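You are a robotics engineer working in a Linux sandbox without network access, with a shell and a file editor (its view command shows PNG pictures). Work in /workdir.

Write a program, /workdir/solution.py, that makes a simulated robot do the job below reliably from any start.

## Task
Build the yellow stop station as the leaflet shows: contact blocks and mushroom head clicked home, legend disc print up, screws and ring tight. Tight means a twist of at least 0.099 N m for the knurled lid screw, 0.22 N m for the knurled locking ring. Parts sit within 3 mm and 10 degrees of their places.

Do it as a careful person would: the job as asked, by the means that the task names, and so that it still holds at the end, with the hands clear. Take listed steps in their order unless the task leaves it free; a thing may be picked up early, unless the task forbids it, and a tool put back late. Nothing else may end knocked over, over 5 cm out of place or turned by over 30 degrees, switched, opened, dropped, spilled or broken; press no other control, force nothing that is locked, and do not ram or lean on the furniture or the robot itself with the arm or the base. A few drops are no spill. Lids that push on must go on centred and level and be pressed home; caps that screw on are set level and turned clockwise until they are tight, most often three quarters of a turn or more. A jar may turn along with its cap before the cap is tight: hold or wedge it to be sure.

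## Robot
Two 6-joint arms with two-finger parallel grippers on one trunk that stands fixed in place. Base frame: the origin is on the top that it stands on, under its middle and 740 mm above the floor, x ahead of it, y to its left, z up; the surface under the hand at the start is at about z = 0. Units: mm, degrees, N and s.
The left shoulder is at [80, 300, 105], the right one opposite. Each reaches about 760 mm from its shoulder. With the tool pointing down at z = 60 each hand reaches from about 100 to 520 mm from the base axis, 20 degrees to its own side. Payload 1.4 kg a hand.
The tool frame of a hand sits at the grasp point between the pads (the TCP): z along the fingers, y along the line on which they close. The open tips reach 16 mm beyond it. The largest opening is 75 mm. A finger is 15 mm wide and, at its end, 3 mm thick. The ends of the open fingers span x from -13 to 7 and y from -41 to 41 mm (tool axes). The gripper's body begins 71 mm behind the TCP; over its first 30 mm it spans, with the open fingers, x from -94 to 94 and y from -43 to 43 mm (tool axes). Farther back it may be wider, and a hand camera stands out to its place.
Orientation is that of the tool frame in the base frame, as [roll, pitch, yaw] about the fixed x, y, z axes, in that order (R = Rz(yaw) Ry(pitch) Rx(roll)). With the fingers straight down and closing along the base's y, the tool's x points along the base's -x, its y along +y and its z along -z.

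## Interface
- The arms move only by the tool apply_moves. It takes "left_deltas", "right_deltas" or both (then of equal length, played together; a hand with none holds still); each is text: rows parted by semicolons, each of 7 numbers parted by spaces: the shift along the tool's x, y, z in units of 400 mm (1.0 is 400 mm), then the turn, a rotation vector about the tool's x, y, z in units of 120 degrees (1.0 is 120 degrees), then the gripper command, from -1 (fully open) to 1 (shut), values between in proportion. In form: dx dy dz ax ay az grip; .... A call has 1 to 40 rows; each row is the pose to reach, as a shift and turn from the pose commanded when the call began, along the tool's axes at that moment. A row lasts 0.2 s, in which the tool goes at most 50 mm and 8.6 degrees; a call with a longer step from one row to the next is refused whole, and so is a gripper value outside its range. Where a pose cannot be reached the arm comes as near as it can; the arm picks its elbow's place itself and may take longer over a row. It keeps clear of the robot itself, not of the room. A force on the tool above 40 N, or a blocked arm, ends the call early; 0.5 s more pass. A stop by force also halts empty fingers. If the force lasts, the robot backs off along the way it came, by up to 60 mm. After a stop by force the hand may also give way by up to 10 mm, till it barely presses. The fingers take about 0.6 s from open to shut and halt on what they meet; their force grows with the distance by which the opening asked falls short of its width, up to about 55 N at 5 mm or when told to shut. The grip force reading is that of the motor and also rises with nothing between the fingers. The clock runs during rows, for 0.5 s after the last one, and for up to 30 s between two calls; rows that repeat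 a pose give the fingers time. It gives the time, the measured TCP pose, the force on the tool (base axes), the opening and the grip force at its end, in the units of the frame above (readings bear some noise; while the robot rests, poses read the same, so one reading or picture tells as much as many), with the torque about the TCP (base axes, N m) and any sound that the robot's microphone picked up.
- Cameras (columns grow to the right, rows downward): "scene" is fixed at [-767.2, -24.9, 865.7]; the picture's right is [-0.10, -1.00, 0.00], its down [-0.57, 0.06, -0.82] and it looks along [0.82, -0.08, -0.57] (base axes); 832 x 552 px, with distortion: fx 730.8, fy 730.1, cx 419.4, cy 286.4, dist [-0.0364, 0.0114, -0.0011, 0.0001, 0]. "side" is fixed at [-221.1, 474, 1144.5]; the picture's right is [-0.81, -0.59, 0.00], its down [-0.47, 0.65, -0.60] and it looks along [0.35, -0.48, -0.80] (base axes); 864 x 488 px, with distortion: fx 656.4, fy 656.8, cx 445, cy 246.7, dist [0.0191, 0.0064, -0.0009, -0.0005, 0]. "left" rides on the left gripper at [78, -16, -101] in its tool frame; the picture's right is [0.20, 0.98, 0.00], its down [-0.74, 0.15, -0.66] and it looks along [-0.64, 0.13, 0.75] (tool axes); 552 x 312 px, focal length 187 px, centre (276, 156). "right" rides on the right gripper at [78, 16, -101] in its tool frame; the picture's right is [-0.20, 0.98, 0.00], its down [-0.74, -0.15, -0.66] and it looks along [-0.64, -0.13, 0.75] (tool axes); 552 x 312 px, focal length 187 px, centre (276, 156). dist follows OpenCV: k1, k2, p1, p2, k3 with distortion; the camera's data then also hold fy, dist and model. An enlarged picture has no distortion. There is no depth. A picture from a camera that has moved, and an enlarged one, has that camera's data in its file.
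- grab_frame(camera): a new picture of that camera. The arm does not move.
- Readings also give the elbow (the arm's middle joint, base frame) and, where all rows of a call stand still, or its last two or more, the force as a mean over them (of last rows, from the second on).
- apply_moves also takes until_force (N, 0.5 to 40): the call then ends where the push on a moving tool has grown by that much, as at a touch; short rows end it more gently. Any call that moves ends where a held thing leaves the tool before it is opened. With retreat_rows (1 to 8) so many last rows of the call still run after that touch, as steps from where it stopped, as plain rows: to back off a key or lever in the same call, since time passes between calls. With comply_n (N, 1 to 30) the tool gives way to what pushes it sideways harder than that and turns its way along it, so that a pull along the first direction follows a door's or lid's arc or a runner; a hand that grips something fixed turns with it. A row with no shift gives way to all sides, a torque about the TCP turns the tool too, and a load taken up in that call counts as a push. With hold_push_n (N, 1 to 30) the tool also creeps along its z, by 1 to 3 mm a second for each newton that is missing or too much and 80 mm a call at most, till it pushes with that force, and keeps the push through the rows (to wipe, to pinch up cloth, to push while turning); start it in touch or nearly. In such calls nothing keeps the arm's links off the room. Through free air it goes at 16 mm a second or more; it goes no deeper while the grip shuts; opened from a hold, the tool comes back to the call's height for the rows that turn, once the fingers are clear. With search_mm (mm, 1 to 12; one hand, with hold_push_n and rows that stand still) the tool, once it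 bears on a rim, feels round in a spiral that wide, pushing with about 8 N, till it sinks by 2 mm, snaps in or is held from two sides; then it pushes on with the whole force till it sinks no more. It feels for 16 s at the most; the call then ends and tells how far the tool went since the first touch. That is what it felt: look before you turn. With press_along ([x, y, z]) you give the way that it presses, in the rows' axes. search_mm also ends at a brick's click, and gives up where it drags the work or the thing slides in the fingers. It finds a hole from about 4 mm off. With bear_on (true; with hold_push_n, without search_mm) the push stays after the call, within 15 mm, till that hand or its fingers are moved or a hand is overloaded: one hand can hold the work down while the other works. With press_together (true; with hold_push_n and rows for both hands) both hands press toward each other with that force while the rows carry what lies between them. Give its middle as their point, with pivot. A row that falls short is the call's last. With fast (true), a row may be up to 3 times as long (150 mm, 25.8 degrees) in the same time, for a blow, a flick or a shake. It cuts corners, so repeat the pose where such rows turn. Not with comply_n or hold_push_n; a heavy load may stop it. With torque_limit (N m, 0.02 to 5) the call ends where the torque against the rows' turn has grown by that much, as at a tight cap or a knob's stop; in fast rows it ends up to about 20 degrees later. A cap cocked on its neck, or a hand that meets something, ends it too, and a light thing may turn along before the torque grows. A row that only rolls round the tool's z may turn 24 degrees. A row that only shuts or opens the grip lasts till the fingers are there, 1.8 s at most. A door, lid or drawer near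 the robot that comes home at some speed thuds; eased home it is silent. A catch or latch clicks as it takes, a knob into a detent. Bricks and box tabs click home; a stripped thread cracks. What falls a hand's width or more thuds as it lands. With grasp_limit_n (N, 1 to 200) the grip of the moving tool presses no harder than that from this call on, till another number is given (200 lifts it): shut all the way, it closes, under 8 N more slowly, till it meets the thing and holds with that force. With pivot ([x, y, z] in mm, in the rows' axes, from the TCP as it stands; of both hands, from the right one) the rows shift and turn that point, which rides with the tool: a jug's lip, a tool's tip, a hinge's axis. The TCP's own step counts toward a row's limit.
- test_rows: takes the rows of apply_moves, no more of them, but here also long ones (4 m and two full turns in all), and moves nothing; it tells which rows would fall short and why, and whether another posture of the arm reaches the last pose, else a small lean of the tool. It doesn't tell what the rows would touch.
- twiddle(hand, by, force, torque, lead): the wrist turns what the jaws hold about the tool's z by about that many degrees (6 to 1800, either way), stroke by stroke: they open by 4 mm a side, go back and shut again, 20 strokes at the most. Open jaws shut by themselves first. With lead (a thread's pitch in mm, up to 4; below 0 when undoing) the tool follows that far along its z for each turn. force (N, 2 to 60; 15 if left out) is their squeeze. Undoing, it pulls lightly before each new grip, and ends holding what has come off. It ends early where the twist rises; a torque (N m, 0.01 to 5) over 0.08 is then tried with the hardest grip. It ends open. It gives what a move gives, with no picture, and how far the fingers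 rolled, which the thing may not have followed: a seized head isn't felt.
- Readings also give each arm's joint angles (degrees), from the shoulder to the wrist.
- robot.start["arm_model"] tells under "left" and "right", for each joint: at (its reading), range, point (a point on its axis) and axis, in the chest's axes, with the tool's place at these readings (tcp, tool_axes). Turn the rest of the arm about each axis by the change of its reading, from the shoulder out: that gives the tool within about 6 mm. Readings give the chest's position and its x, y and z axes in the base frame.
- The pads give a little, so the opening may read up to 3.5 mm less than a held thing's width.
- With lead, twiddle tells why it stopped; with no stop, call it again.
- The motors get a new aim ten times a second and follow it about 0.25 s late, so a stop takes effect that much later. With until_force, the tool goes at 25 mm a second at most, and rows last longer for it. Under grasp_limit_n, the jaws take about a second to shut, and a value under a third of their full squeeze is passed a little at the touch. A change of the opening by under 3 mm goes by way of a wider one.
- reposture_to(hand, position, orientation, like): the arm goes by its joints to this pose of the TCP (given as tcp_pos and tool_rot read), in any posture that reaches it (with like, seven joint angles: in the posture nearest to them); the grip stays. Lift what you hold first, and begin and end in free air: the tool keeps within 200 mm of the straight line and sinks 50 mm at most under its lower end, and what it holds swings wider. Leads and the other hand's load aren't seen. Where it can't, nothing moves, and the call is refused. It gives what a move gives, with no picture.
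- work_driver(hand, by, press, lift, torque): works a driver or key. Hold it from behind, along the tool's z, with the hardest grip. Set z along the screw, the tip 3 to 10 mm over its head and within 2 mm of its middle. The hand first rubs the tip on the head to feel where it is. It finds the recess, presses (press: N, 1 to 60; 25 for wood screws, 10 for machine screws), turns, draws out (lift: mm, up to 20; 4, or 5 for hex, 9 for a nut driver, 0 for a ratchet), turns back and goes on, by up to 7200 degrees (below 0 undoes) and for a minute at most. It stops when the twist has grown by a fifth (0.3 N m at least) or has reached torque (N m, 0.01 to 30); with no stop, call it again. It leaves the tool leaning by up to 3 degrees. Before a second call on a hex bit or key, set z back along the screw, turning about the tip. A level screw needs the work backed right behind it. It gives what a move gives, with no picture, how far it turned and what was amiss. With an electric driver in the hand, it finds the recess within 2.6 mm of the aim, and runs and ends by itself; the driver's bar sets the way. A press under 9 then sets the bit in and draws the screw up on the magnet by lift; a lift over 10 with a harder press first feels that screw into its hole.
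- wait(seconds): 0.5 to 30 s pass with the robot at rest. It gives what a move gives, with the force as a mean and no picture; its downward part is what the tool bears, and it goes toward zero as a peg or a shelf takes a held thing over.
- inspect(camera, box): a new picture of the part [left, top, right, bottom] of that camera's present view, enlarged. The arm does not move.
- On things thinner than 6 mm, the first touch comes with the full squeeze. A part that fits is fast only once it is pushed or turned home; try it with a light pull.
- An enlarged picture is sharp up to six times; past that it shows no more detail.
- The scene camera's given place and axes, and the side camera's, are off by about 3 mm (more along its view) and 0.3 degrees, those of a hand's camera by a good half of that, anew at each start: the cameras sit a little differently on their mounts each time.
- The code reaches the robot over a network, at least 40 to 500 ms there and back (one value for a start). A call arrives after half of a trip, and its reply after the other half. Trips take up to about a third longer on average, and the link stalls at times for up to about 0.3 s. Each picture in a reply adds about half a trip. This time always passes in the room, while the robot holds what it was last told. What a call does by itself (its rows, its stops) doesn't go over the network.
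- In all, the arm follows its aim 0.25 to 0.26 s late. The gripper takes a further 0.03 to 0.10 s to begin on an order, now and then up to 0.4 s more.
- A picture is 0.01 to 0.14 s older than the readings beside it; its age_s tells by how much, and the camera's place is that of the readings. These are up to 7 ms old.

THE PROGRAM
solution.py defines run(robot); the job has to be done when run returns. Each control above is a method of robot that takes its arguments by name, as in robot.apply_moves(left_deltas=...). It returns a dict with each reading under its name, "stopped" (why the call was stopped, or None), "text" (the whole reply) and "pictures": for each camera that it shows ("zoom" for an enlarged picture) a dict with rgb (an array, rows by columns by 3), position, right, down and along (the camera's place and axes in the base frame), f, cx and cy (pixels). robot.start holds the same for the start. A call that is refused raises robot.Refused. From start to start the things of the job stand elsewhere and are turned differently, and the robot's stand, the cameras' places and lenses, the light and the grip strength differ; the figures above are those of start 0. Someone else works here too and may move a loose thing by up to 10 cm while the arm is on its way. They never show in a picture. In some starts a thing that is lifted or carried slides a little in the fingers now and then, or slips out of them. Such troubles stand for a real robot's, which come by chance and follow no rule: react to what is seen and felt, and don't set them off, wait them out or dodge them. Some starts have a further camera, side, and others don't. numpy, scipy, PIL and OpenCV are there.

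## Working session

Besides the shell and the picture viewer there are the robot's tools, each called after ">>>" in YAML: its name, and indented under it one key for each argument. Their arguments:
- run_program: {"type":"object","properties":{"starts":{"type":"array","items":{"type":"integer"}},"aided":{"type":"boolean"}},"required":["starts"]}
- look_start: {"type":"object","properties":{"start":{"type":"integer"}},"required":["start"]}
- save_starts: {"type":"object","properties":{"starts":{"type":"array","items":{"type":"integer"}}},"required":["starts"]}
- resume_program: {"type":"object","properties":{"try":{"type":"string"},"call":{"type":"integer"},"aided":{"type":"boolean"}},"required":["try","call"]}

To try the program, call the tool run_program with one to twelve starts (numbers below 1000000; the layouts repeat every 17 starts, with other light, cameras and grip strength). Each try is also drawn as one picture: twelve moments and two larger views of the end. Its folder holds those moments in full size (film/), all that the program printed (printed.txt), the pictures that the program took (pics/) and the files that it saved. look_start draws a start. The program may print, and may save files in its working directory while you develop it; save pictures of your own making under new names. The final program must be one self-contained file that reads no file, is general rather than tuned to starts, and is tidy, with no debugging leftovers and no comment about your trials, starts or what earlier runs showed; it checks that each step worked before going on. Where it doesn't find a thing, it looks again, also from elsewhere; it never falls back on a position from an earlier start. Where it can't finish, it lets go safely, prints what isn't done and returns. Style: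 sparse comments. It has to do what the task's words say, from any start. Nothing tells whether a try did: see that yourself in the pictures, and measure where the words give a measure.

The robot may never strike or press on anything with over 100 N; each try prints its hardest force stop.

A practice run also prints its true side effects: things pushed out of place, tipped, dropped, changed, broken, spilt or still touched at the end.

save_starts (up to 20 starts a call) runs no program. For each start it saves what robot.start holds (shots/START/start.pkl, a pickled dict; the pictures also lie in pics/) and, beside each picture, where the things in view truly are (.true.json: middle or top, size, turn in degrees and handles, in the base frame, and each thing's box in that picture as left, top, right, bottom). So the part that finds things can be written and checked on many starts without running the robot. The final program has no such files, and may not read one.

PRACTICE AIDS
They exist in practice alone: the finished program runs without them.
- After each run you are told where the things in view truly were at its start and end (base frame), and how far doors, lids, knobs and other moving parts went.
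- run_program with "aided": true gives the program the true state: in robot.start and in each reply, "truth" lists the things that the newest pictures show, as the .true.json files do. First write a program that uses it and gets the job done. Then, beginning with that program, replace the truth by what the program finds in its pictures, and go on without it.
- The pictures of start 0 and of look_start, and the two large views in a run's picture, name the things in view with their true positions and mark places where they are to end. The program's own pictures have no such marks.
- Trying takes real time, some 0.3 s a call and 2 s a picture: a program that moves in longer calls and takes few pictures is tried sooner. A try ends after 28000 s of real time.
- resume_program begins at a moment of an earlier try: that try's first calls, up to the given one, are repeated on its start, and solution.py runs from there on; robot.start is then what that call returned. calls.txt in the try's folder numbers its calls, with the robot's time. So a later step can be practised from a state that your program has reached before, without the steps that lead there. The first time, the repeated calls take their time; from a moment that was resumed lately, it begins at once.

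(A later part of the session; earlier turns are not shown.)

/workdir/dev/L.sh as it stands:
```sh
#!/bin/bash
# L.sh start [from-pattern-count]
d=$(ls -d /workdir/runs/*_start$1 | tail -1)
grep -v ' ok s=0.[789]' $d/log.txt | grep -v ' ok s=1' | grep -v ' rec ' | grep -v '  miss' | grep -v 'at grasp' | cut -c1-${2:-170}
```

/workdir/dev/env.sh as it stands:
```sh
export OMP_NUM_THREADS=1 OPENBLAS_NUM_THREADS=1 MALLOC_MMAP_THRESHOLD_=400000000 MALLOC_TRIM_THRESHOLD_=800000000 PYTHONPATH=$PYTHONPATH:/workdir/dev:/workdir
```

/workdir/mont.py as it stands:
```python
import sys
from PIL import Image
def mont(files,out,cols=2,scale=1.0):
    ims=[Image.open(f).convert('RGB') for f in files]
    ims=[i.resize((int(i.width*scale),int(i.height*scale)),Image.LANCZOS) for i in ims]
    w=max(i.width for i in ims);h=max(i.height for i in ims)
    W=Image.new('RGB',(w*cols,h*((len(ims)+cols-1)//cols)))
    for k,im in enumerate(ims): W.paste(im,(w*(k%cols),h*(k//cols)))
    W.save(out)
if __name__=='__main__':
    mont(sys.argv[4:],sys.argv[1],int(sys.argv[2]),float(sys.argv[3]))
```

>>> run_program:
  starts: [1052,1069,1086,1043,1060,1038]

```text
start 1052: the program ran to its end; ended at 203 s after 133 calls; force stops 0; side effects: none; picture: runs/031_start1052/film.png
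truly, at the start (base frame, mm): stop station base middle [378.0, -187.0, 24.0], turned -45.0 degrees; cable grommet middle [547.0, -156.0, 10.0], turned 147.0 degrees; cable grommet middle [410.0, -46.0, 10.0], turned 10.0 degrees; stop station lid middle [417.0, -453.0, 30.0], turned -19.0 degrees; legend disc middle [577.0, -294.0, 31.0], turned -40.0 degrees; contact block middle [236.0, -14.0, 22.0], turned 112.0 degrees; contact block middle [501.0, -129.0, 22.0], turned -10.0 degrees; contact block middle [439.0, -90.0, 22.0], turned 98.0 degrees; knurled lid screw middle [314.0, -106.0, 8.0], turned 143.0 degrees; knurled lid screw middle [733.0, -292.0, 8.0], turned 148.0 degrees; knurled locking ring middle [536.0, -363.0, 5.0], turned 159.0 degrees; mushroom head middle [344.0, -14.0, 11.0], turned -171.0 degrees; screw holder middle [542.0, -265.0, 18.0], turned -40.0 degrees; stop station leaflet middle [610.0, -31.0, 133.0], turned -48.0 degrees
truly, at the end (base frame, mm): stop station base middle [378.0, -187.0, 24.0], turned -45.0 degrees; cable grommet middle [547.0, -156.0, 10.0], turned 147.0 degrees; cable grommet middle [410.0, -46.0, 10.0], turned 10.0 degrees; stop station lid middle [417.0, -453.0, 30.0], turned -19.0 degrees; legend disc middle [577.0, -294.0, 31.0], turned -40.0 degrees; contact block middle [236.0, -14.0, 22.0], turned 112.0 degrees; contact block middle [501.0, -129.0, 22.0], turned -10.0 degrees; contact block middle [439.0, -90.0, 22.0], turned 98.0 degrees; knurled lid screw middle [314.0, -106.0, 8.0], turned 143.0 degrees; knurled lid screw middle [783.0, -329.0, 8.0], turned 142.0 degrees; knurled locking ring middle [536.0, -363.0, 5.0], turned 159.0 degrees; mushroom head middle [344.0, -14.0, 11.0], turned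 -171.0 degrees; screw holder middle [542.0, -265.0, 18.0], turned -40.0 degrees
a pose is out of reach; trying again
a pose is out of reach; trying again
the screw was not grasped; trying again
no grasp brings the screw to its place; giving up

start 1069: the program ran to its end; ended at 164 s after 129 calls; force stops 0; side effects: none; picture: runs/031_start1069/film.png
truly, at the start (base frame, mm): stop station base middle [378.0, -187.0, 24.0], turned -45.0 degrees; cable grommet middle [547.0, -156.0, 10.0], turned 147.0 degrees; cable grommet middle [410.0, -46.0, 10.0], turned 10.0 degrees; stop station lid middle [417.0, -453.0, 30.0], turned -19.0 degrees; legend disc middle [577.0, -294.0, 31.0], turned -40.0 degrees; contact block middle [236.0, -14.0, 22.0], turned 112.0 degrees; contact block middle [501.0, -129.0, 22.0], turned -10.0 degrees; contact block middle [439.0, -90.0, 22.0], turned 98.0 degrees; knurled lid screw middle [314.0, -106.0, 8.0], turned 143.0 degrees; knurled lid screw middle [733.0, -292.0, 8.0], turned 148.0 degrees; knurled locking ring middle [536.0, -363.0, 5.0], turned 159.0 degrees; mushroom head middle [344.0, -14.0, 11.0], turned -171.0 degrees; screw holder middle [542.0, -265.0, 18.0], turned -40.0 degrees; stop station leaflet middle [610.0, -31.0, 133.0], turned -48.0 degrees
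truly, at the end (base frame, mm): stop station base middle [378.0, -187.0, 24.0], turned -45.0 degrees; cable grommet middle [547.0, -156.0, 10.0], turned 147.0 degrees; cable grommet middle [410.0, -46.0, 10.0], turned 10.0 degrees; stop station lid middle [417.0, -453.0, 30.0], turned -19.0 degrees; legend disc middle [577.0, -294.0, 31.0], turned -40.0 degrees; contact block middle [236.0, -14.0, 22.0], turned 112.0 degrees; contact block middle [501.0, -129.0, 22.0], turned -10.0 degrees; contact block middle [439.0, -90.0, 22.0], turned 98.0 degrees; knurled lid screw middle [314.0, -106.0, 8.0], turned 143.0 degrees; knurled lid screw middle [755.0, -312.0, 8.0], turned -33.0 degrees; knurled locking ring middle [536.0, -363.0, 5.0], turned 159.0 degrees; mushroom head middle [344.0, -14.0, 11.0], turned -171.0 degrees; screw holder middle [542.0, -265.0, 18.0], turned -40.0 degrees; stop station leaflet middle [610.0, -31.0, 133.0], turned -48.0 degrees
a pose is out of reach; trying again
a pose is out of reach; trying again
the screw was not grasped; trying again
the screw was not grasped; giving up

start 1086: the program crashed; ended at 93 s after 72 calls; force stops 0; side effects: none; picture: runs/031_start1086/film.png
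truly, at the start (base frame, mm): stop station base middle [378.0, -187.0, 24.0], turned -45.0 degrees; cable grommet middle [547.0, -156.0, 10.0], turned 147.0 degrees; cable grommet middle [410.0, -46.0, 10.0], turned 10.0 degrees; stop station lid middle [417.0, -453.0, 30.0], turned -19.0 degrees; legend disc middle [577.0, -294.0, 31.0], turned -40.0 degrees; contact block middle [236.0, -14.0, 22.0], turned 112.0 degrees; contact block middle [501.0, -129.0, 22.0], turned -10.0 degrees; contact block middle [439.0, -90.0, 22.0], turned 98.0 degrees; knurled lid screw middle [314.0, -106.0, 8.0], turned 143.0 degrees; knurled lid screw middle [733.0, -292.0, 8.0], turned 148.0 degrees; knurled locking ring middle [536.0, -363.0, 5.0], turned 159.0 degrees; mushroom head middle [344.0, -14.0, 11.0], turned -171.0 degrees; screw holder middle [542.0, -265.0, 18.0], turned -40.0 degrees; stop station leaflet middle [610.0, -31.0, 133.0], turned -48.0 degrees
truly, at the end (base frame, mm): stop station base middle [378.0, -187.0, 24.0], turned -45.0 degrees; cable grommet middle [547.0, -156.0, 10.0], turned 147.0 degrees; cable grommet middle [410.0, -46.0, 10.0], turned 10.0 degrees; stop station lid middle [417.0, -453.0, 30.0], turned -19.0 degrees; legend disc middle [577.0, -294.0, 31.0], turned -40.0 degrees; contact block middle [236.0, -14.0, 22.0], turned 112.0 degrees; contact block middle [501.0, -129.0, 22.0], turned -10.0 degrees; contact block middle [439.0, -90.0, 22.0], turned 98.0 degrees; knurled lid screw middle [314.0, -106.0, 8.0], turned 143.0 degrees; knurled lid screw middle [732.0, -291.0, 8.0], turned 149.0 degrees; knurled locking ring middle [536.0, -363.0, 5.0], turned 159.0 degrees; mushroom head middle [344.0, -14.0, 11.0], turned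 -171.0 degrees; screw holder middle [542.0, -265.0, 18.0], turned -40.0 degrees; stop station leaflet middle [610.0, -31.0, 133.0], turned -48.0 degrees
 above exception, another exception occurred:

Traceback (most recent call last):
  File "solution.py", line 2135, in run
    try: insist(world, far, tries=4)
         ~~~~~~^^^^^^^^^^^^^^^^^^^^^
  File "solution.py", line 1765, in insist
    recover(world)
    ~~~~~~~^^^^^^^
  File "solution.py", line 1753, in recover
    scan(arm)
    ~~~~^^^^^
  File "solution.py", line 1404, in scan
    world, (view, maps), misses = camera.world, overview(camera), [] if misses is None else misses
                                                ~~~~~~~~^^^^^^^^
  File "solution.py", line 1213, in overview
    camera.tone = table_tone(view, camera.eye)
                  ~~~~~~~~~~^^^^^^^^^^^^^^^^^^
  File "solution.py", line 1195, in table_tone
    f = f[f[:, 0] > np.percentile(f[:, 0], 30)]
                    ~~~~~~~~~~~~~^^^^^^^^^^^^^
IndexError: index -1 is out of bounds for axis 0 with size 0

start 1043: the program ran to its end; ended at 106 s after 94 calls; force stops 0; side effects: none; picture: runs/031_start1043/film.png
truly, at the start (base frame, mm): stop station base middle [282.0, -148.0, 24.0], turned -47.0 degrees; cable grommet middle [426.0, -131.0, 10.0], turned -138.0 degrees; cable grommet middle [73.0, 40.0, 10.0], turned -117.0 degrees; stop station lid middle [370.0, -382.0, 30.0], turned 141.0 degrees; legend disc middle [489.0, -288.0, 31.0], turned -54.0 degrees; contact block middle [140.0, -12.0, 22.0], turned 168.0 degrees; contact block middle [126.0, -217.0, 22.0], turned -128.0 degrees; contact block middle [168.0, -300.0, 22.0], turned -10.0 degrees; knurled lid screw middle [565.0, -245.0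, 8.0], turned -116.0 degrees; knurled lid screw middle [655.0, -213.0, 8.0], turned 44.0 degrees; knurled locking ring middle [288.0, -296.0, 5.0], turned -63.0 degrees; mushroom head middle [104.0, -117.0, 11.0], turned -147.0 degrees; screw holder middle [462.0, -252.0, 18.0], turned -54.0 degrees; stop station leaflet middle [493.0, 14.0, 133.0], turned -46.0 degrees
truly, at the end (base frame, mm): stop station base middle [282.0, -148.0, 24.0], turned -47.0 degrees; cable grommet middle [426.0, -131.0, 10.0], turned -138.0 degrees; cable grommet middle [73.0, 40.0, 10.0], turned -117.0 degrees; stop station lid middle [370.0, -382.0, 30.0], turned 141.0 degrees; legend disc middle [489.0, -288.0, 31.0], turned -54.0 degrees; contact block middle [140.0, -12.0, 22.0], turned 168.0 degrees; contact block middle [126.0, -217.0, 22.0], turned -128.0 degrees; contact block middle [168.0, -300.0, 22.0], turned -10.0 degrees; knurled lid screw middle [565.0, -245.0, 8.0], turned -116.0 degrees; knurled lid screw middle [215.0, 6.0, 8.0], turned 67.0 degrees; knurled locking ring middle [288.0, -296.0, 5.0], turned -63.0 degrees; mushroom head middle [104.0, -117.0, 11.0], turned -147.0 degrees; stop station leaflet middle [491.0, 12.0, 133.0], turned -45.0 degrees; screw holder middle [462.0, -252.0, 18.0], turned -54.0 degrees

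start 1060: the program ran to its end; ended at 134 s after 89 calls; force stops 0; side effects: none; picture: runs/031_start1060/film.png
truly, at the start (base frame, mm): stop station base middle [282.0, -148.0, 24.0], turned -47.0 degrees; cable grommet middle [426.0, -131.0, 10.0], turned -138.0 degrees; cable grommet middle [73.0, 40.0, 10.0], turned -117.0 degrees; stop station lid middle [370.0, -382.0, 30.0], turned 141.0 degrees; legend disc middle [489.0, -288.0, 31.0], turned -54.0 degrees; contact block middle [140.0, -12.0, 22.0], turned 168.0 degrees; contact block middle [126.0, -217.0, 22.0], turned -128.0 degrees; contact block middle [168.0, -300.0, 22.0], turned -10.0 degrees; knurled lid screw middle [565.0, -245.0, 8.0], turned -116.0 degrees; knurled lid screw middle [655.0, -213.0, 8.0], turned 44.0 degrees; knurled locking ring middle [288.0, -296.0, 5.0], turned -63.0 degrees; mushroom head middle [104.0, -117.0, 11.0], turned -147.0 degrees; screw holder middle [462.0, -252.0, 18.0], turned -54.0 degrees; stop station leaflet middle [493.0, 14.0, 133.0], turned -46.0 degrees
truly, at the end (base frame, mm): stop station base middle [282.0, -148.0, 24.0], turned -47.0 degrees; cable grommet middle [426.0, -131.0, 10.0], turned -138.0 degrees; cable grommet middle [73.0, 40.0, 10.0], turned -117.0 degrees; stop station lid middle [370.0, -382.0, 30.0], turned 141.0 degrees; legend disc middle [489.0, -288.0, 31.0], turned -54.0 degrees; contact block middle [140.0, -12.0, 22.0], turned 168.0 degrees; contact block middle [126.0, -217.0, 22.0], turned -128.0 degrees; contact block middle [168.0, -300.0, 22.0], turned -10.0 degrees; knurled lid screw middle [565.0, -245.0, 8.0], turned -116.0 degrees; knurled lid screw middle [211.0, 11.0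, 8.0], turned 67.0 degrees; knurled locking ring middle [288.0, -296.0, 5.0], turned -63.0 degrees; mushroom head middle [104.0, -117.0, 11.0], turned -147.0 degrees; stop station leaflet middle [490.0, 11.0, 133.0], turned -45.0 degrees; screw holder middle [462.0, -252.0, 18.0], turned -54.0 degrees

start 1038: the program ran to its end; ended at 137 s after 96 calls; force stops 0; side effects: none; picture: runs/031_start1038/film.png
truly, at the start (base frame, mm): stop station base middle [392.0, -185.0, 24.0], turned -45.0 degrees; cable grommet middle [581.0, -196.0, 10.0], turned 150.0 degrees; cable grommet middle [208.0, -38.0, 10.0], turned 84.0 degrees; stop station lid middle [525.0, -410.0, 30.0], turned -124.0 degrees; legend disc middle [599.0, -309.0, 31.0], turned -46.0 degrees; contact block middle [513.0, -127.0, 22.0], turned -154.0 degrees; contact block middle [324.0, -86.0, 22.0], turned -11.0 degrees; contact block middle [281.0, -386.0, 22.0], turned -140.0 degrees; knurled lid screw middle [604.0, -508.0, 8.0], turned 141.0 degrees; knurled lid screw middle [442.0, -325.0, 8.0], turned -145.0 degrees; knurled locking ring middle [234.0, -251.0, 5.0], turned -129.0 degrees; mushroom head middle [138.0, -163.0, 11.0], turned 139.0 degrees; screw holder middle [568.0, -277.0, 18.0], turned -46.0 degrees; stop station leaflet middle [546.0, 38.0, 133.0], turned -45.0 degrees
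truly, at the end (base frame, mm): stop station base middle [392.0, -185.0, 24.0], turned -45.0 degrees; cable grommet middle [581.0, -196.0, 10.0], turned 150.0 degrees; cable grommet middle [208.0, -38.0, 10.0], turned 84.0 degrees; stop station lid middle [525.0, -410.0, 30.0], turned -124.0 degrees; legend disc middle [599.0, -309.0, 31.0], turned -46.0 degrees; contact block middle [513.0, -127.0, 22.0], turned -154.0 degrees; contact block middle [324.0, -86.0, 22.0], turned -11.0 degrees; contact block middle [281.0, -386.0, 22.0], turned -140.0 degrees; knurled lid screw middle [216.0, 69.0, 8.0], turned 158.0 degrees; knurled lid screw middle [442.0, -325.0, 8.0], turned -145.0 degrees; knurled locking ring middle [234.0, -251.0, 5.0], turned -129.0 degrees; mushroom head middle [138.0, -163.0, 11.0], turned 139.0 degrees; stop station leaflet middle [546.0, 38.0, 133.0], turned -45.0 degrees
```

```bash
cd /workdir; for s in 1052 1069 1086 1043 1060 1038; do dev/L.sh $s 230 | grep -v "fit0\|best_of\|leaflet \[" ; done
```

```text
START 1052 layout 15 ['scene']
SURVEY 15 [-0. -5. -0.] t=62 n=55 base 0/0 lid 1/0 lege 1/0 mush 1/0 red  1/0 red  1/0 gree 1/0 scre 2/0 scre 0/0 grom 1/0 grom 1/0 ring 1/0 hold 2/0 leaf 12/1
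CHECKPOINT 55 survey t=62
  plan screw [ 739.09 -276.76    7.7 ] right total 39.4 via table lean 46 w 15.4 0.0 (0, 6) tilt -0.50 up [-1.  0. -0.] 
TROUBLE a pose is out of reach t=82
  plan screw [ 742.68 -278.2     7.63] right total 45.8 via table lean -25 w 3.4 6.0 (0, 2) tilt 0.50 up [-1.  0.  0.] 
TROUBLE a pose is out of reach t=108
  plan screw [ 744.78 -277.77    7.65] right total 52.3 via table lean 40 w 3.4 6.0 (-15, 4) tilt -0.50 up [-1.  0.  0.] 
  shut 0.1 3.4 41.0
TROUBLE the screw was not grasped t=147
TROUBLE no grasp brings the screw to its place t=188
END t=188
START 1069 layout 15 ['scene', 'side']
SURVEY 15 [-0.  2. -0.] t=56 n=73 base 0/0 lid 1/0 lege 1/0 mush 0/0 red  0/0 red  1/0 gree 1/0 scre 1/0 scre 1/0 grom 0/0 grom 1/0 ring 0/0 hold 1/0 leaf 12/1
CHECKPOINT 73 survey t=56
  plan screw [ 738.14 -285.86    7.7 ] right total 40.9 via table lean 46 w 15.4 0.0 (0, 6) tilt -0.50 up [-1. -0. -0.] 
TROUBLE a pose is out of reach t=70
  plan screw [ 740.06 -286.65    7.67] right total 44.8 via table lean 40 w 3.4 6.0 (0, 2) tilt -0.50 up [-1. -0.  0.] 
TROUBLE a pose is out of reach t=90
  plan screw [ 743.5  -286.62    7.65] right total 48.4 via table lean 40 w 3.4 6.0 (-15, 2) tilt -0.50 up [-1. -0.  0.] 
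  shut 0.1 3.4 40.9
TROUBLE the screw was not grasped t=121
  plan screw [ 764.39 -305.9     7.69] right total 62.3 via table lean 46 w 3.4 6.0 (0, 6) tilt -0.50 up [-1.  0.  0.] 
  shut 0.0 3.4 36.3
TROUBLE the screw was not grasped t=159
END t=162
START 1086 layout 15 ['scene']
SURVEY 15 [-3.  2. -0.] t=53 n=54 base 0/0 lid 0/0 lege 1/0 mush 1/0 red  0/0 red  2/0 gree 0/1 scre 0/0 scre 2/0 grom 1/0 grom 1/1 ring 1/0 hold 2/0 leaf 14/1
CHECKPOINT 54 survey t=53
  plan screw [ 741.46 -283.93    7.67] right total 41.3 via table lean 46 w 15.4 0.0 (0, 6) tilt -0.50 up [-1.  0.  0.] 
TROUBLE a pose is out of reach t=72
  plan screw [ 748.14 -283.98    7.66] right total 38.1 via table lean 40 w 3.4 6.0 (-15, 0) tilt -0.50 up [-1. -0.  0.] 
TROUBLE the screw is not where it should be t=89
START 1043 layout 6 ['scene', 'side']
SURVEY 6 [-0. -4.  0.] t=51 n=70 base 0/0 lid 1/0 lege 0/0 mush 1/0 red  0/1 red  1/0 gree 0/0 scre 2/0 scre 1/0 grom 2/0 grom 0/0 ring 1/0 hold 3/0 leaf 3/0
CHECKPOINT 70 survey t=51
  plan screw [ 664.42 -215.27    7.69] right total 33.1 via table lean 12 w 15.4 0.0 (0, 4) tilt 0.50 up [-1. -0. -0.] 
  shut 13.5 15.4 56.5
PICKED [  8.58  -0.07   3.34  19.52 -75.97 -25.87]
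  target table [221.72   6.6    7.7 ] up [-1.  0.  0.] 13.0 rest 12.8
SET [222.79   7.98   7.74]
END t=106
START 1060 layout 6 ['scene']
SURVEY 6 [-5. -2. -0.] t=66 n=64 base 0/0 lid 2/1 lege 1/0 mush 1/0 red  2/0 red  1/0 gree 1/0 scre 3/0 scre 1/0 grom 2/0 grom 4/1 ring 2/0 hold 3/0 leaf 4/0
CHECKPOINT 64 survey t=66
  plan screw [ 669.66 -216.72    7.67] right total 33.2 via table lean 12 w 15.4 0.0 (0, 4) tilt 0.50 up [-1. -0. -0.] 
  shut 14.1 15.4 56.8
PICKED [  9.64   0.03   1.07  20.31 -76.12 -25.25]
  target table [221.72   6.6    7.7 ] up [-1.  0.  0.] 13.0 rest 12.7
SET [222.16   8.32   7.73]
END t=134
START 1038 layout 1 ['scene']
SURVEY 1 [-3. -3.  0.] t=71 n=72 base 0/0 lid 1/0 lege 1/0 mush 0/0 red  1/0 red  0/0 gree 0/0 scre 1/0 scre 1/0 grom 1/0 grom 1/0 ring 1/0 hold 0/0 leaf 7/1
CHECKPOINT 72 survey t=71
  plan screw [ 612.91 -498.5     7.71] right total 24.7 via table lean 46 w 15.4 0.0 (-25, 0) tilt 0.00 up [-1.  0.  0.] 
  shut 14.5 15.4 55.0
PICKED [  6.02  -0.26  -0.69  -2.48 -43.85  -1.  ]
  target table [225.4   81.72   7.7 ] up [-1.  0.  0.] 16.9 rest 16.4
SET [228.17  86.59   7.74]
END t=136
```

```bash
cd /workdir; . dev/env.sh; awk '/CHECKPOINT/,0' runs/031_start1069/log.txt | cut -c1-170; cat dev/pic.py; tail -45 runs/031_start1069/calls.txt | awk '{printf "%s:%s:%s ", $1,$2,substr($4,1,1)}'
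```

```text
CHECKPOINT 73 survey t=56
  plan screw [ 738.14 -285.86    7.7 ] right total 40.9 via table lean 46 w 15.4 0.0 (0, 6) tilt -0.50 up [-1. -0. -0.] 
    rec right screw [ 732.89 -294.31    7.7 ] merit 0.94 [ 742.65 -282.97    9.12] up [-1.   -0.    0.01] 
  fit024 right screw ok s=0.92 z=1.3 len=70 [-2.31 -1.71  2.24 -0.11 -0.14  0.02]
TROUBLE a pose is out of reach t=70
    rec right grommet [ 723. -303.   10.] merit 0.00
    rec right grommet [ 747. -210.   10.] merit 0.00
  plan screw [ 740.06 -286.65    7.67] right total 44.8 via table lean 40 w 3.4 6.0 (0, 2) tilt -0.50 up [-1. -0.  0.] 
    rec right screw [ 734.81 -295.1     7.67] merit 0.88 [ 740.9  -282.24    7.  ] up [-1.  0.  0.] 
  fit025 right screw ok s=0.93 z=1.7 len=70 [ 0.41  1.76  3.46 -0.31 -0.06  0.21]
  fit026 right screw ok s=0.70 z=3.5 len=57 [-1.95 -3.05 -0.73  0.11 -0.1   0.05]
  fit027 right screw ok LOOSE s=0.77 z=0.9 len=45 [-0.39 -2.52  2.56 -0.32 -0.18  0.24]
TROUBLE a pose is out of reach t=90
    rec right grommet [ 588. -210.   10.] merit 0.00
    rec right grommet [ 621. -339.   10.] merit 0.00
    rec right grommet [ 708. -321.   10.] merit 0.00
  plan screw [ 743.5  -286.62    7.65] right total 48.4 via table lean 40 w 3.4 6.0 (-15, 2) tilt -0.50 up [-1. -0.  0.] 
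    rec right screw [ 738.31 -295.11    7.64] merit 0.90 [ 738.61 -283.66    6.73] up [-1.  0.  0.] 
  fit028 right screw ok LOOSE s=0.93 z=1.4 len=76 [ 1.38  5.06  1.26  4.06 -0.22  0.11]
  fit029 right screw ok s=0.75 z=1.4 len=64 [-0.81  1.1  -2.42  0.08 -0.03 -0.01]
  fit030 right screw ok s=0.78 z=1.4 len=60 [-0.41  0.2  -0.25  0.01 -0.04 -0.  ]
  at grasp [ 1.19 -0.81  2.49]
  at grasp [ 1.37 -1.1   2.36]
  at grasp [-0.27 -0.17  3.18]
  shut 0.1 3.4 40.9
TROUBLE the screw was not grasped t=121
    rec side screw [ 762. -297.    8.] merit 0.00
    rec right screw [ 765. -306.    8.] merit 0.97 [ 762.13 -309.53    6.9 ] up [-1.  0.  0.] 
  fit031 right screw ok s=0.95 z=0.4 len=108 [ 0.67  0.13 -0.14  0.08  0.06  0.06]
    rec right grommet [ 543. -168.   10.] merit 0.92 [ 547.64 -162.77   -0.68] up [-0.01  0.    1.  ] 
  fit032 right grommet ok s=0.87 z=2.5 len=141 [-0.75  3.67 -1.66  0.31  0.27  0.05]
  plan screw [ 764.39 -305.9     7.69] right total 62.3 via table lean 46 w 3.4 6.0 (0, 6) tilt -0.50 up [-1.  0.  0.] 
    rec right screw [ 757.16 -312.74    7.69] merit 0.93 [ 761.89 -306.52    6.87] up [-1.  0.  0.] 
  fit033 right screw ok s=0.91 z=1.5 len=67 [ 1.    1.08 -1.57  0.02 -0.03 -0.02]
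  fit034 right screw ok s=0.61 z=1.5 len=48 [-0.91  0.65  0.26 -0.34 -0.12 -0.02]
  at grasp [-1.03  0.45  0.6 ]
  shut 0.0 3.4 36.3
TROUBLE the screw was not grasped t=159
    rec right screw [ 777. -297.    8.] merit 0.94 [ 764.08 -307.9     7.64] up [-1.  0.  0.] 
  fit035 right screw ok s=0.93 z=0.3 len=77 [-0.03  0.18 -0.38  0.13 -0.08  0.01]
    rec right grommet [ 612. -339.   10.] merit 0.00
END t=162
"pic.py run call0 call1 [cols scale]: montage of the inspect pictures of those calls -> /tmp/m.png"
import sys,glob,os,json,subprocess
d='/workdir/runs/'+sys.argv[1];a,b=int(sys.argv[2]),int(sys.argv[3])
calls=[l.split() for l in open(d+'/calls.txt') if l[0].isdigit()];ins=[(int(c[0]),c[1]) for c in calls if c[-1]=='inspect']
fs=sorted(glob.glob(d+'/pics/*_zoom.png'),key=lambda f:int(os.path.basename(f).split('_')[0]))
ins=ins[len(ins)-len(fs):];sel=[(c,f) for c,f in zip(ins,fs) if a<=c[0]<=b]
for c,f in sel: j=json.load(open(f[:-3]+'json'));print(c,os.path.basename(f),j.get('position'),j.get('f'))
subprocess.run(['python3','/workdir/mont.py','/tmp/m.png']+(sys.argv[4:6] or ['3','1'])+[f for c,f in sel])
85:87.8:a 86:87.9:i 87:90.5:a 88:90.6:i 89:91.0:i 90:92.2:i 91:92.7:i 92:93.2:i 93:101.1:a 94:102.1:a 95:102.2:i 96:105.0:a 97:107.4:a 98:107.5:i 99:110.2:a 100:110.3:i 101:112.5:a 102:114.5:a 103:116.6:a 104:118.6:a 105:119.6:a 106:120.6:a 107:123.6:a 108:123.7:i 109:125.0:i 110:125.5:i 111:125.9:i 112:131.6:a 113:132.8:a 114:132.9:i 115:133.9:i 116:134.8:i 117:147.3:a 118:148.5:a 119:148.6:i 120:151.5:a 121:153.9:a 122:154.0:i 123:156.5:a 124:157.9:a 125:159.0:a 126:162.3:a 127:162.4:i 128:163.1:i 129:163.9:i 
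```

```bash
cd /workdir; . dev/env.sh; python3 dev/pic.py 031_start1069 95 128 4 0.75 | head -3
```

```text
(95, '102.2') 111_zoom.png [596.8, -375.2, 55.1] 503.9
(98, '107.5') 115_zoom.png [609.5, -358.7, 33.5] 1004.0
(100, '110.3') 117_zoom.png [606.6, -360.5, 33.0] 1023.9
```

View /tmp/m.png

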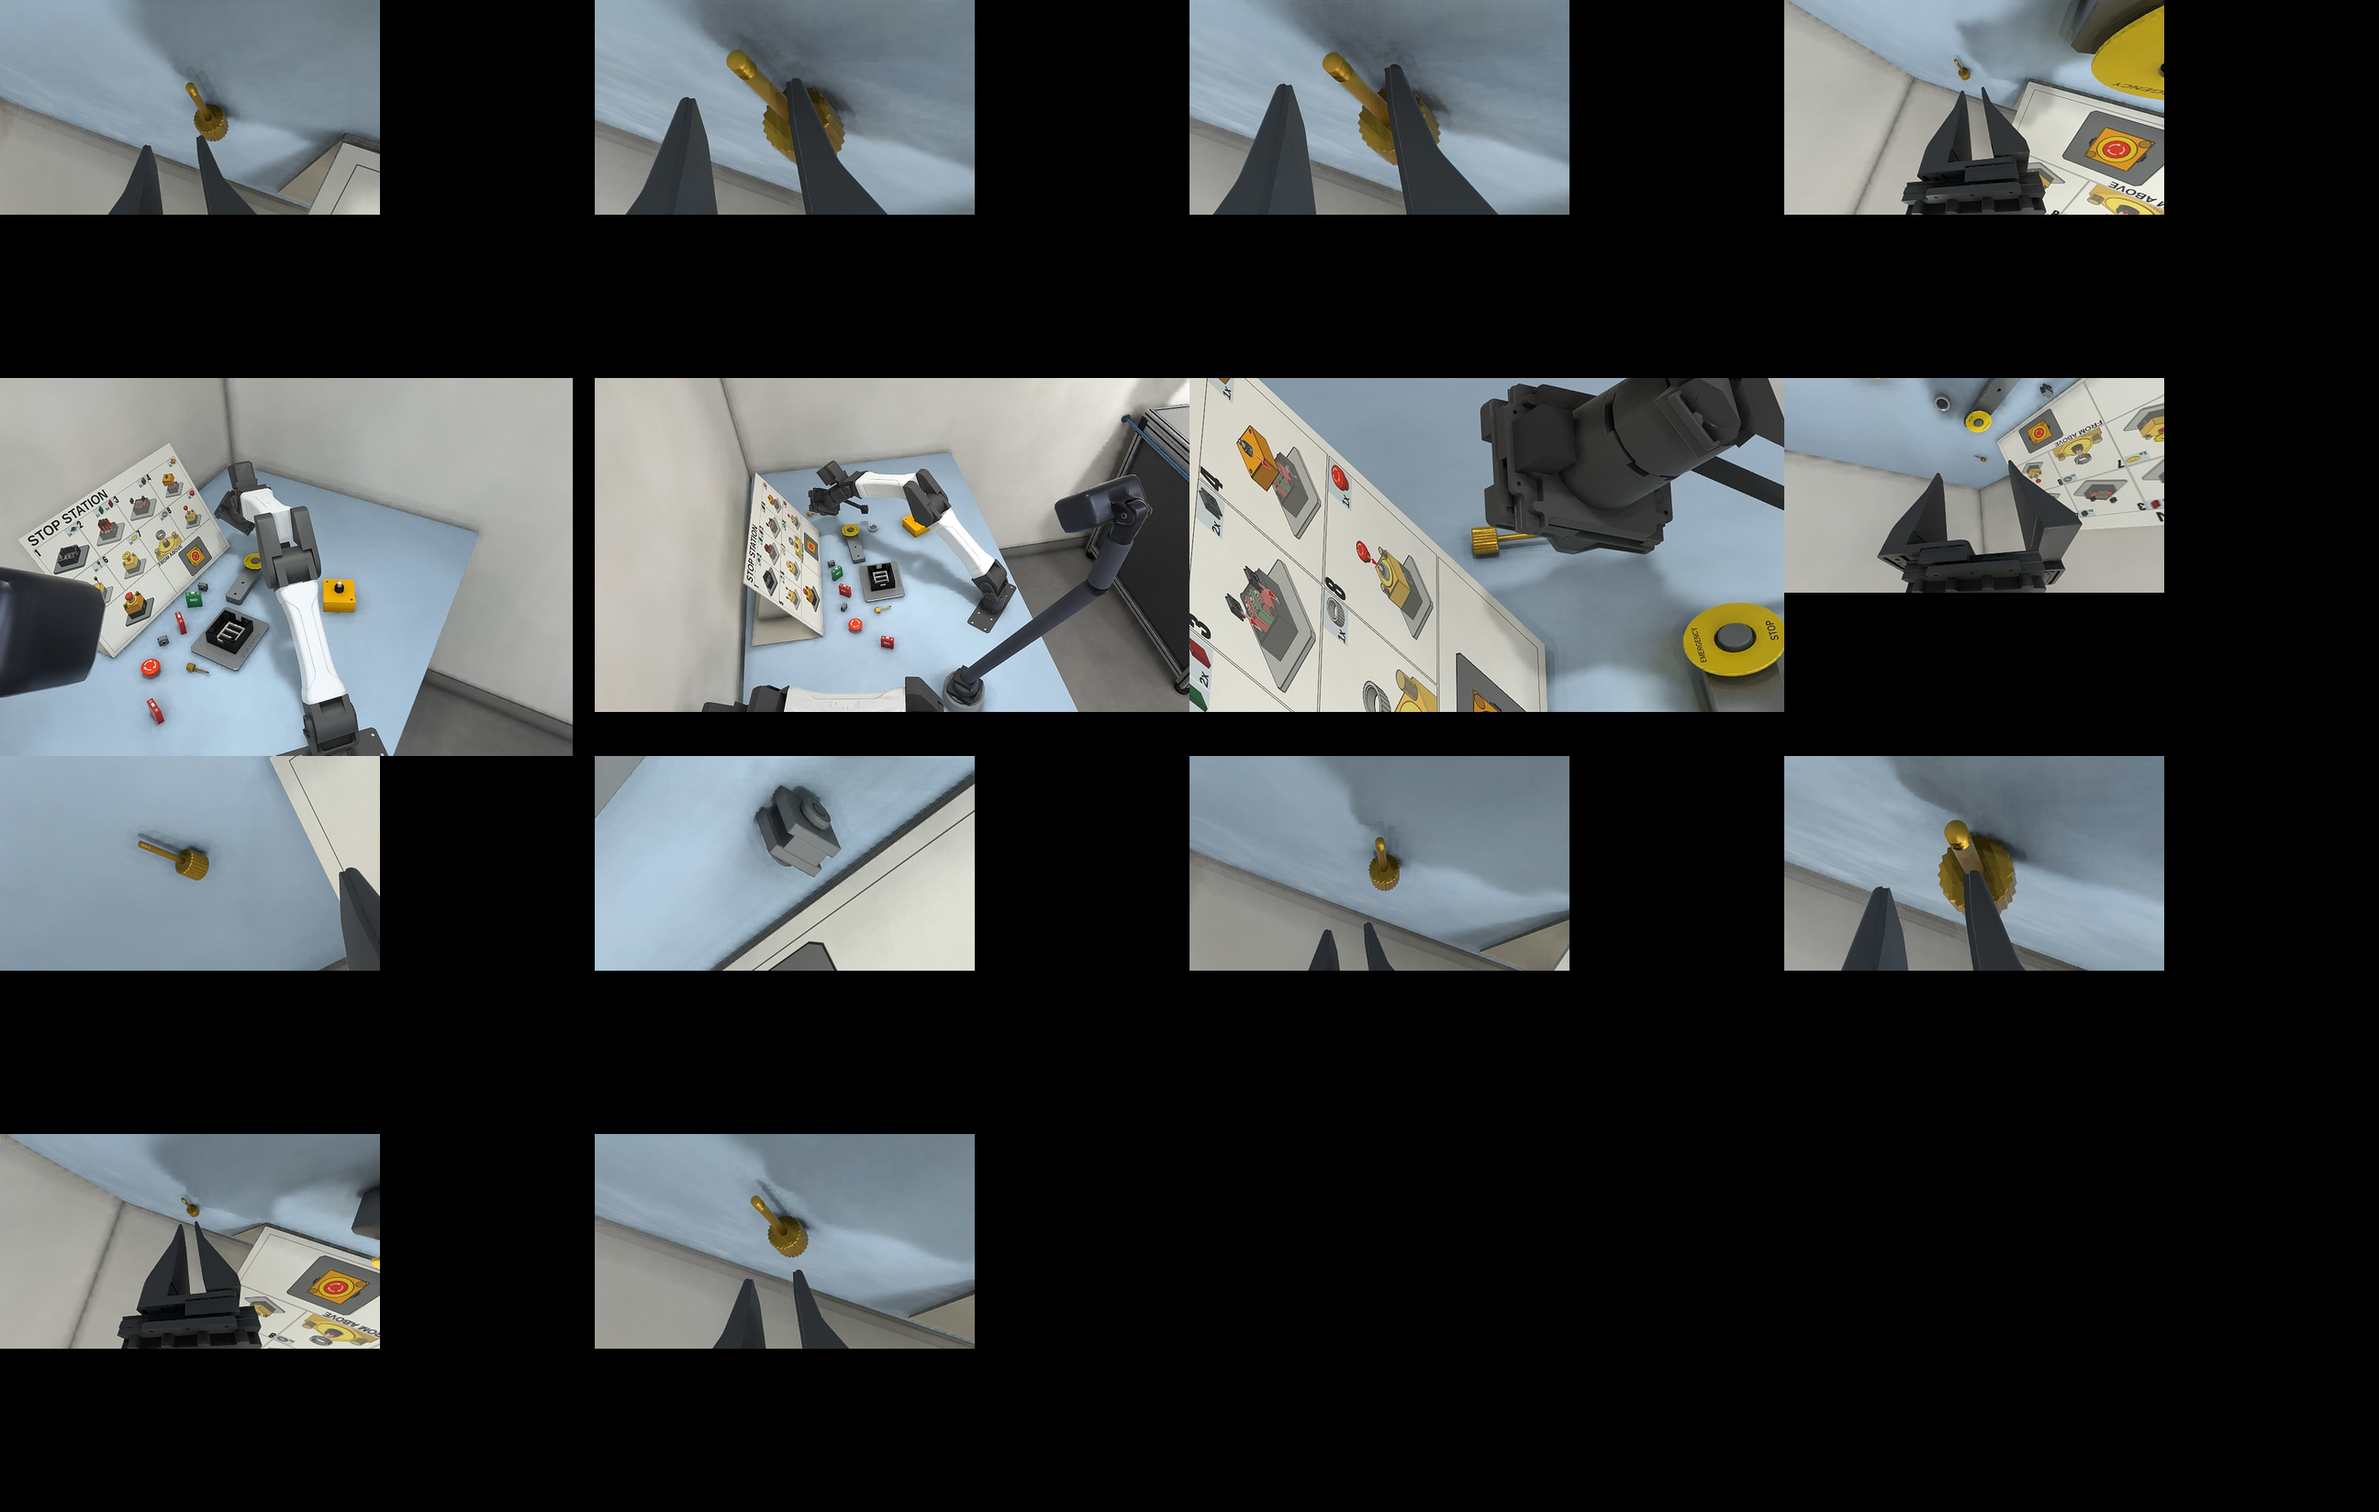

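```bash
cd /workdir; ls; wc -l src/*.py
```

```text
build.py
dev
mont.py
old
pics
runs
shots
show.py
solution.py
src
start0
   107 src/a_geometry.py
   145 src/b_shapes.py
   166 src/c_vision.py
   183 src/d_world.py
   198 src/e_arm.py
   128 src/f_kinds.py
   241 src/g_planning.py
   240 src/h_search.py
   170 src/i_survey.py
   171 src/j_handling.py
   277 src/k_job.py
    72 src/z_debug.py
  2098 total
## Full program (src a..k), run() in k_job.py has #dbg scaffolding (final must restore `world = World(robot)`, `insist(world, survey)`). dev/noside file => even starts drop the side cam
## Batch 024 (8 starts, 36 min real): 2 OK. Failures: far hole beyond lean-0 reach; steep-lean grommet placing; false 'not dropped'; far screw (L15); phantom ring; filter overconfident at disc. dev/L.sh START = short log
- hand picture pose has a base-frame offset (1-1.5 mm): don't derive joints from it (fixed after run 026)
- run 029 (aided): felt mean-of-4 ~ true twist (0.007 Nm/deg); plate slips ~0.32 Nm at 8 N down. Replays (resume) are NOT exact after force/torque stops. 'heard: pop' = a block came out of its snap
```

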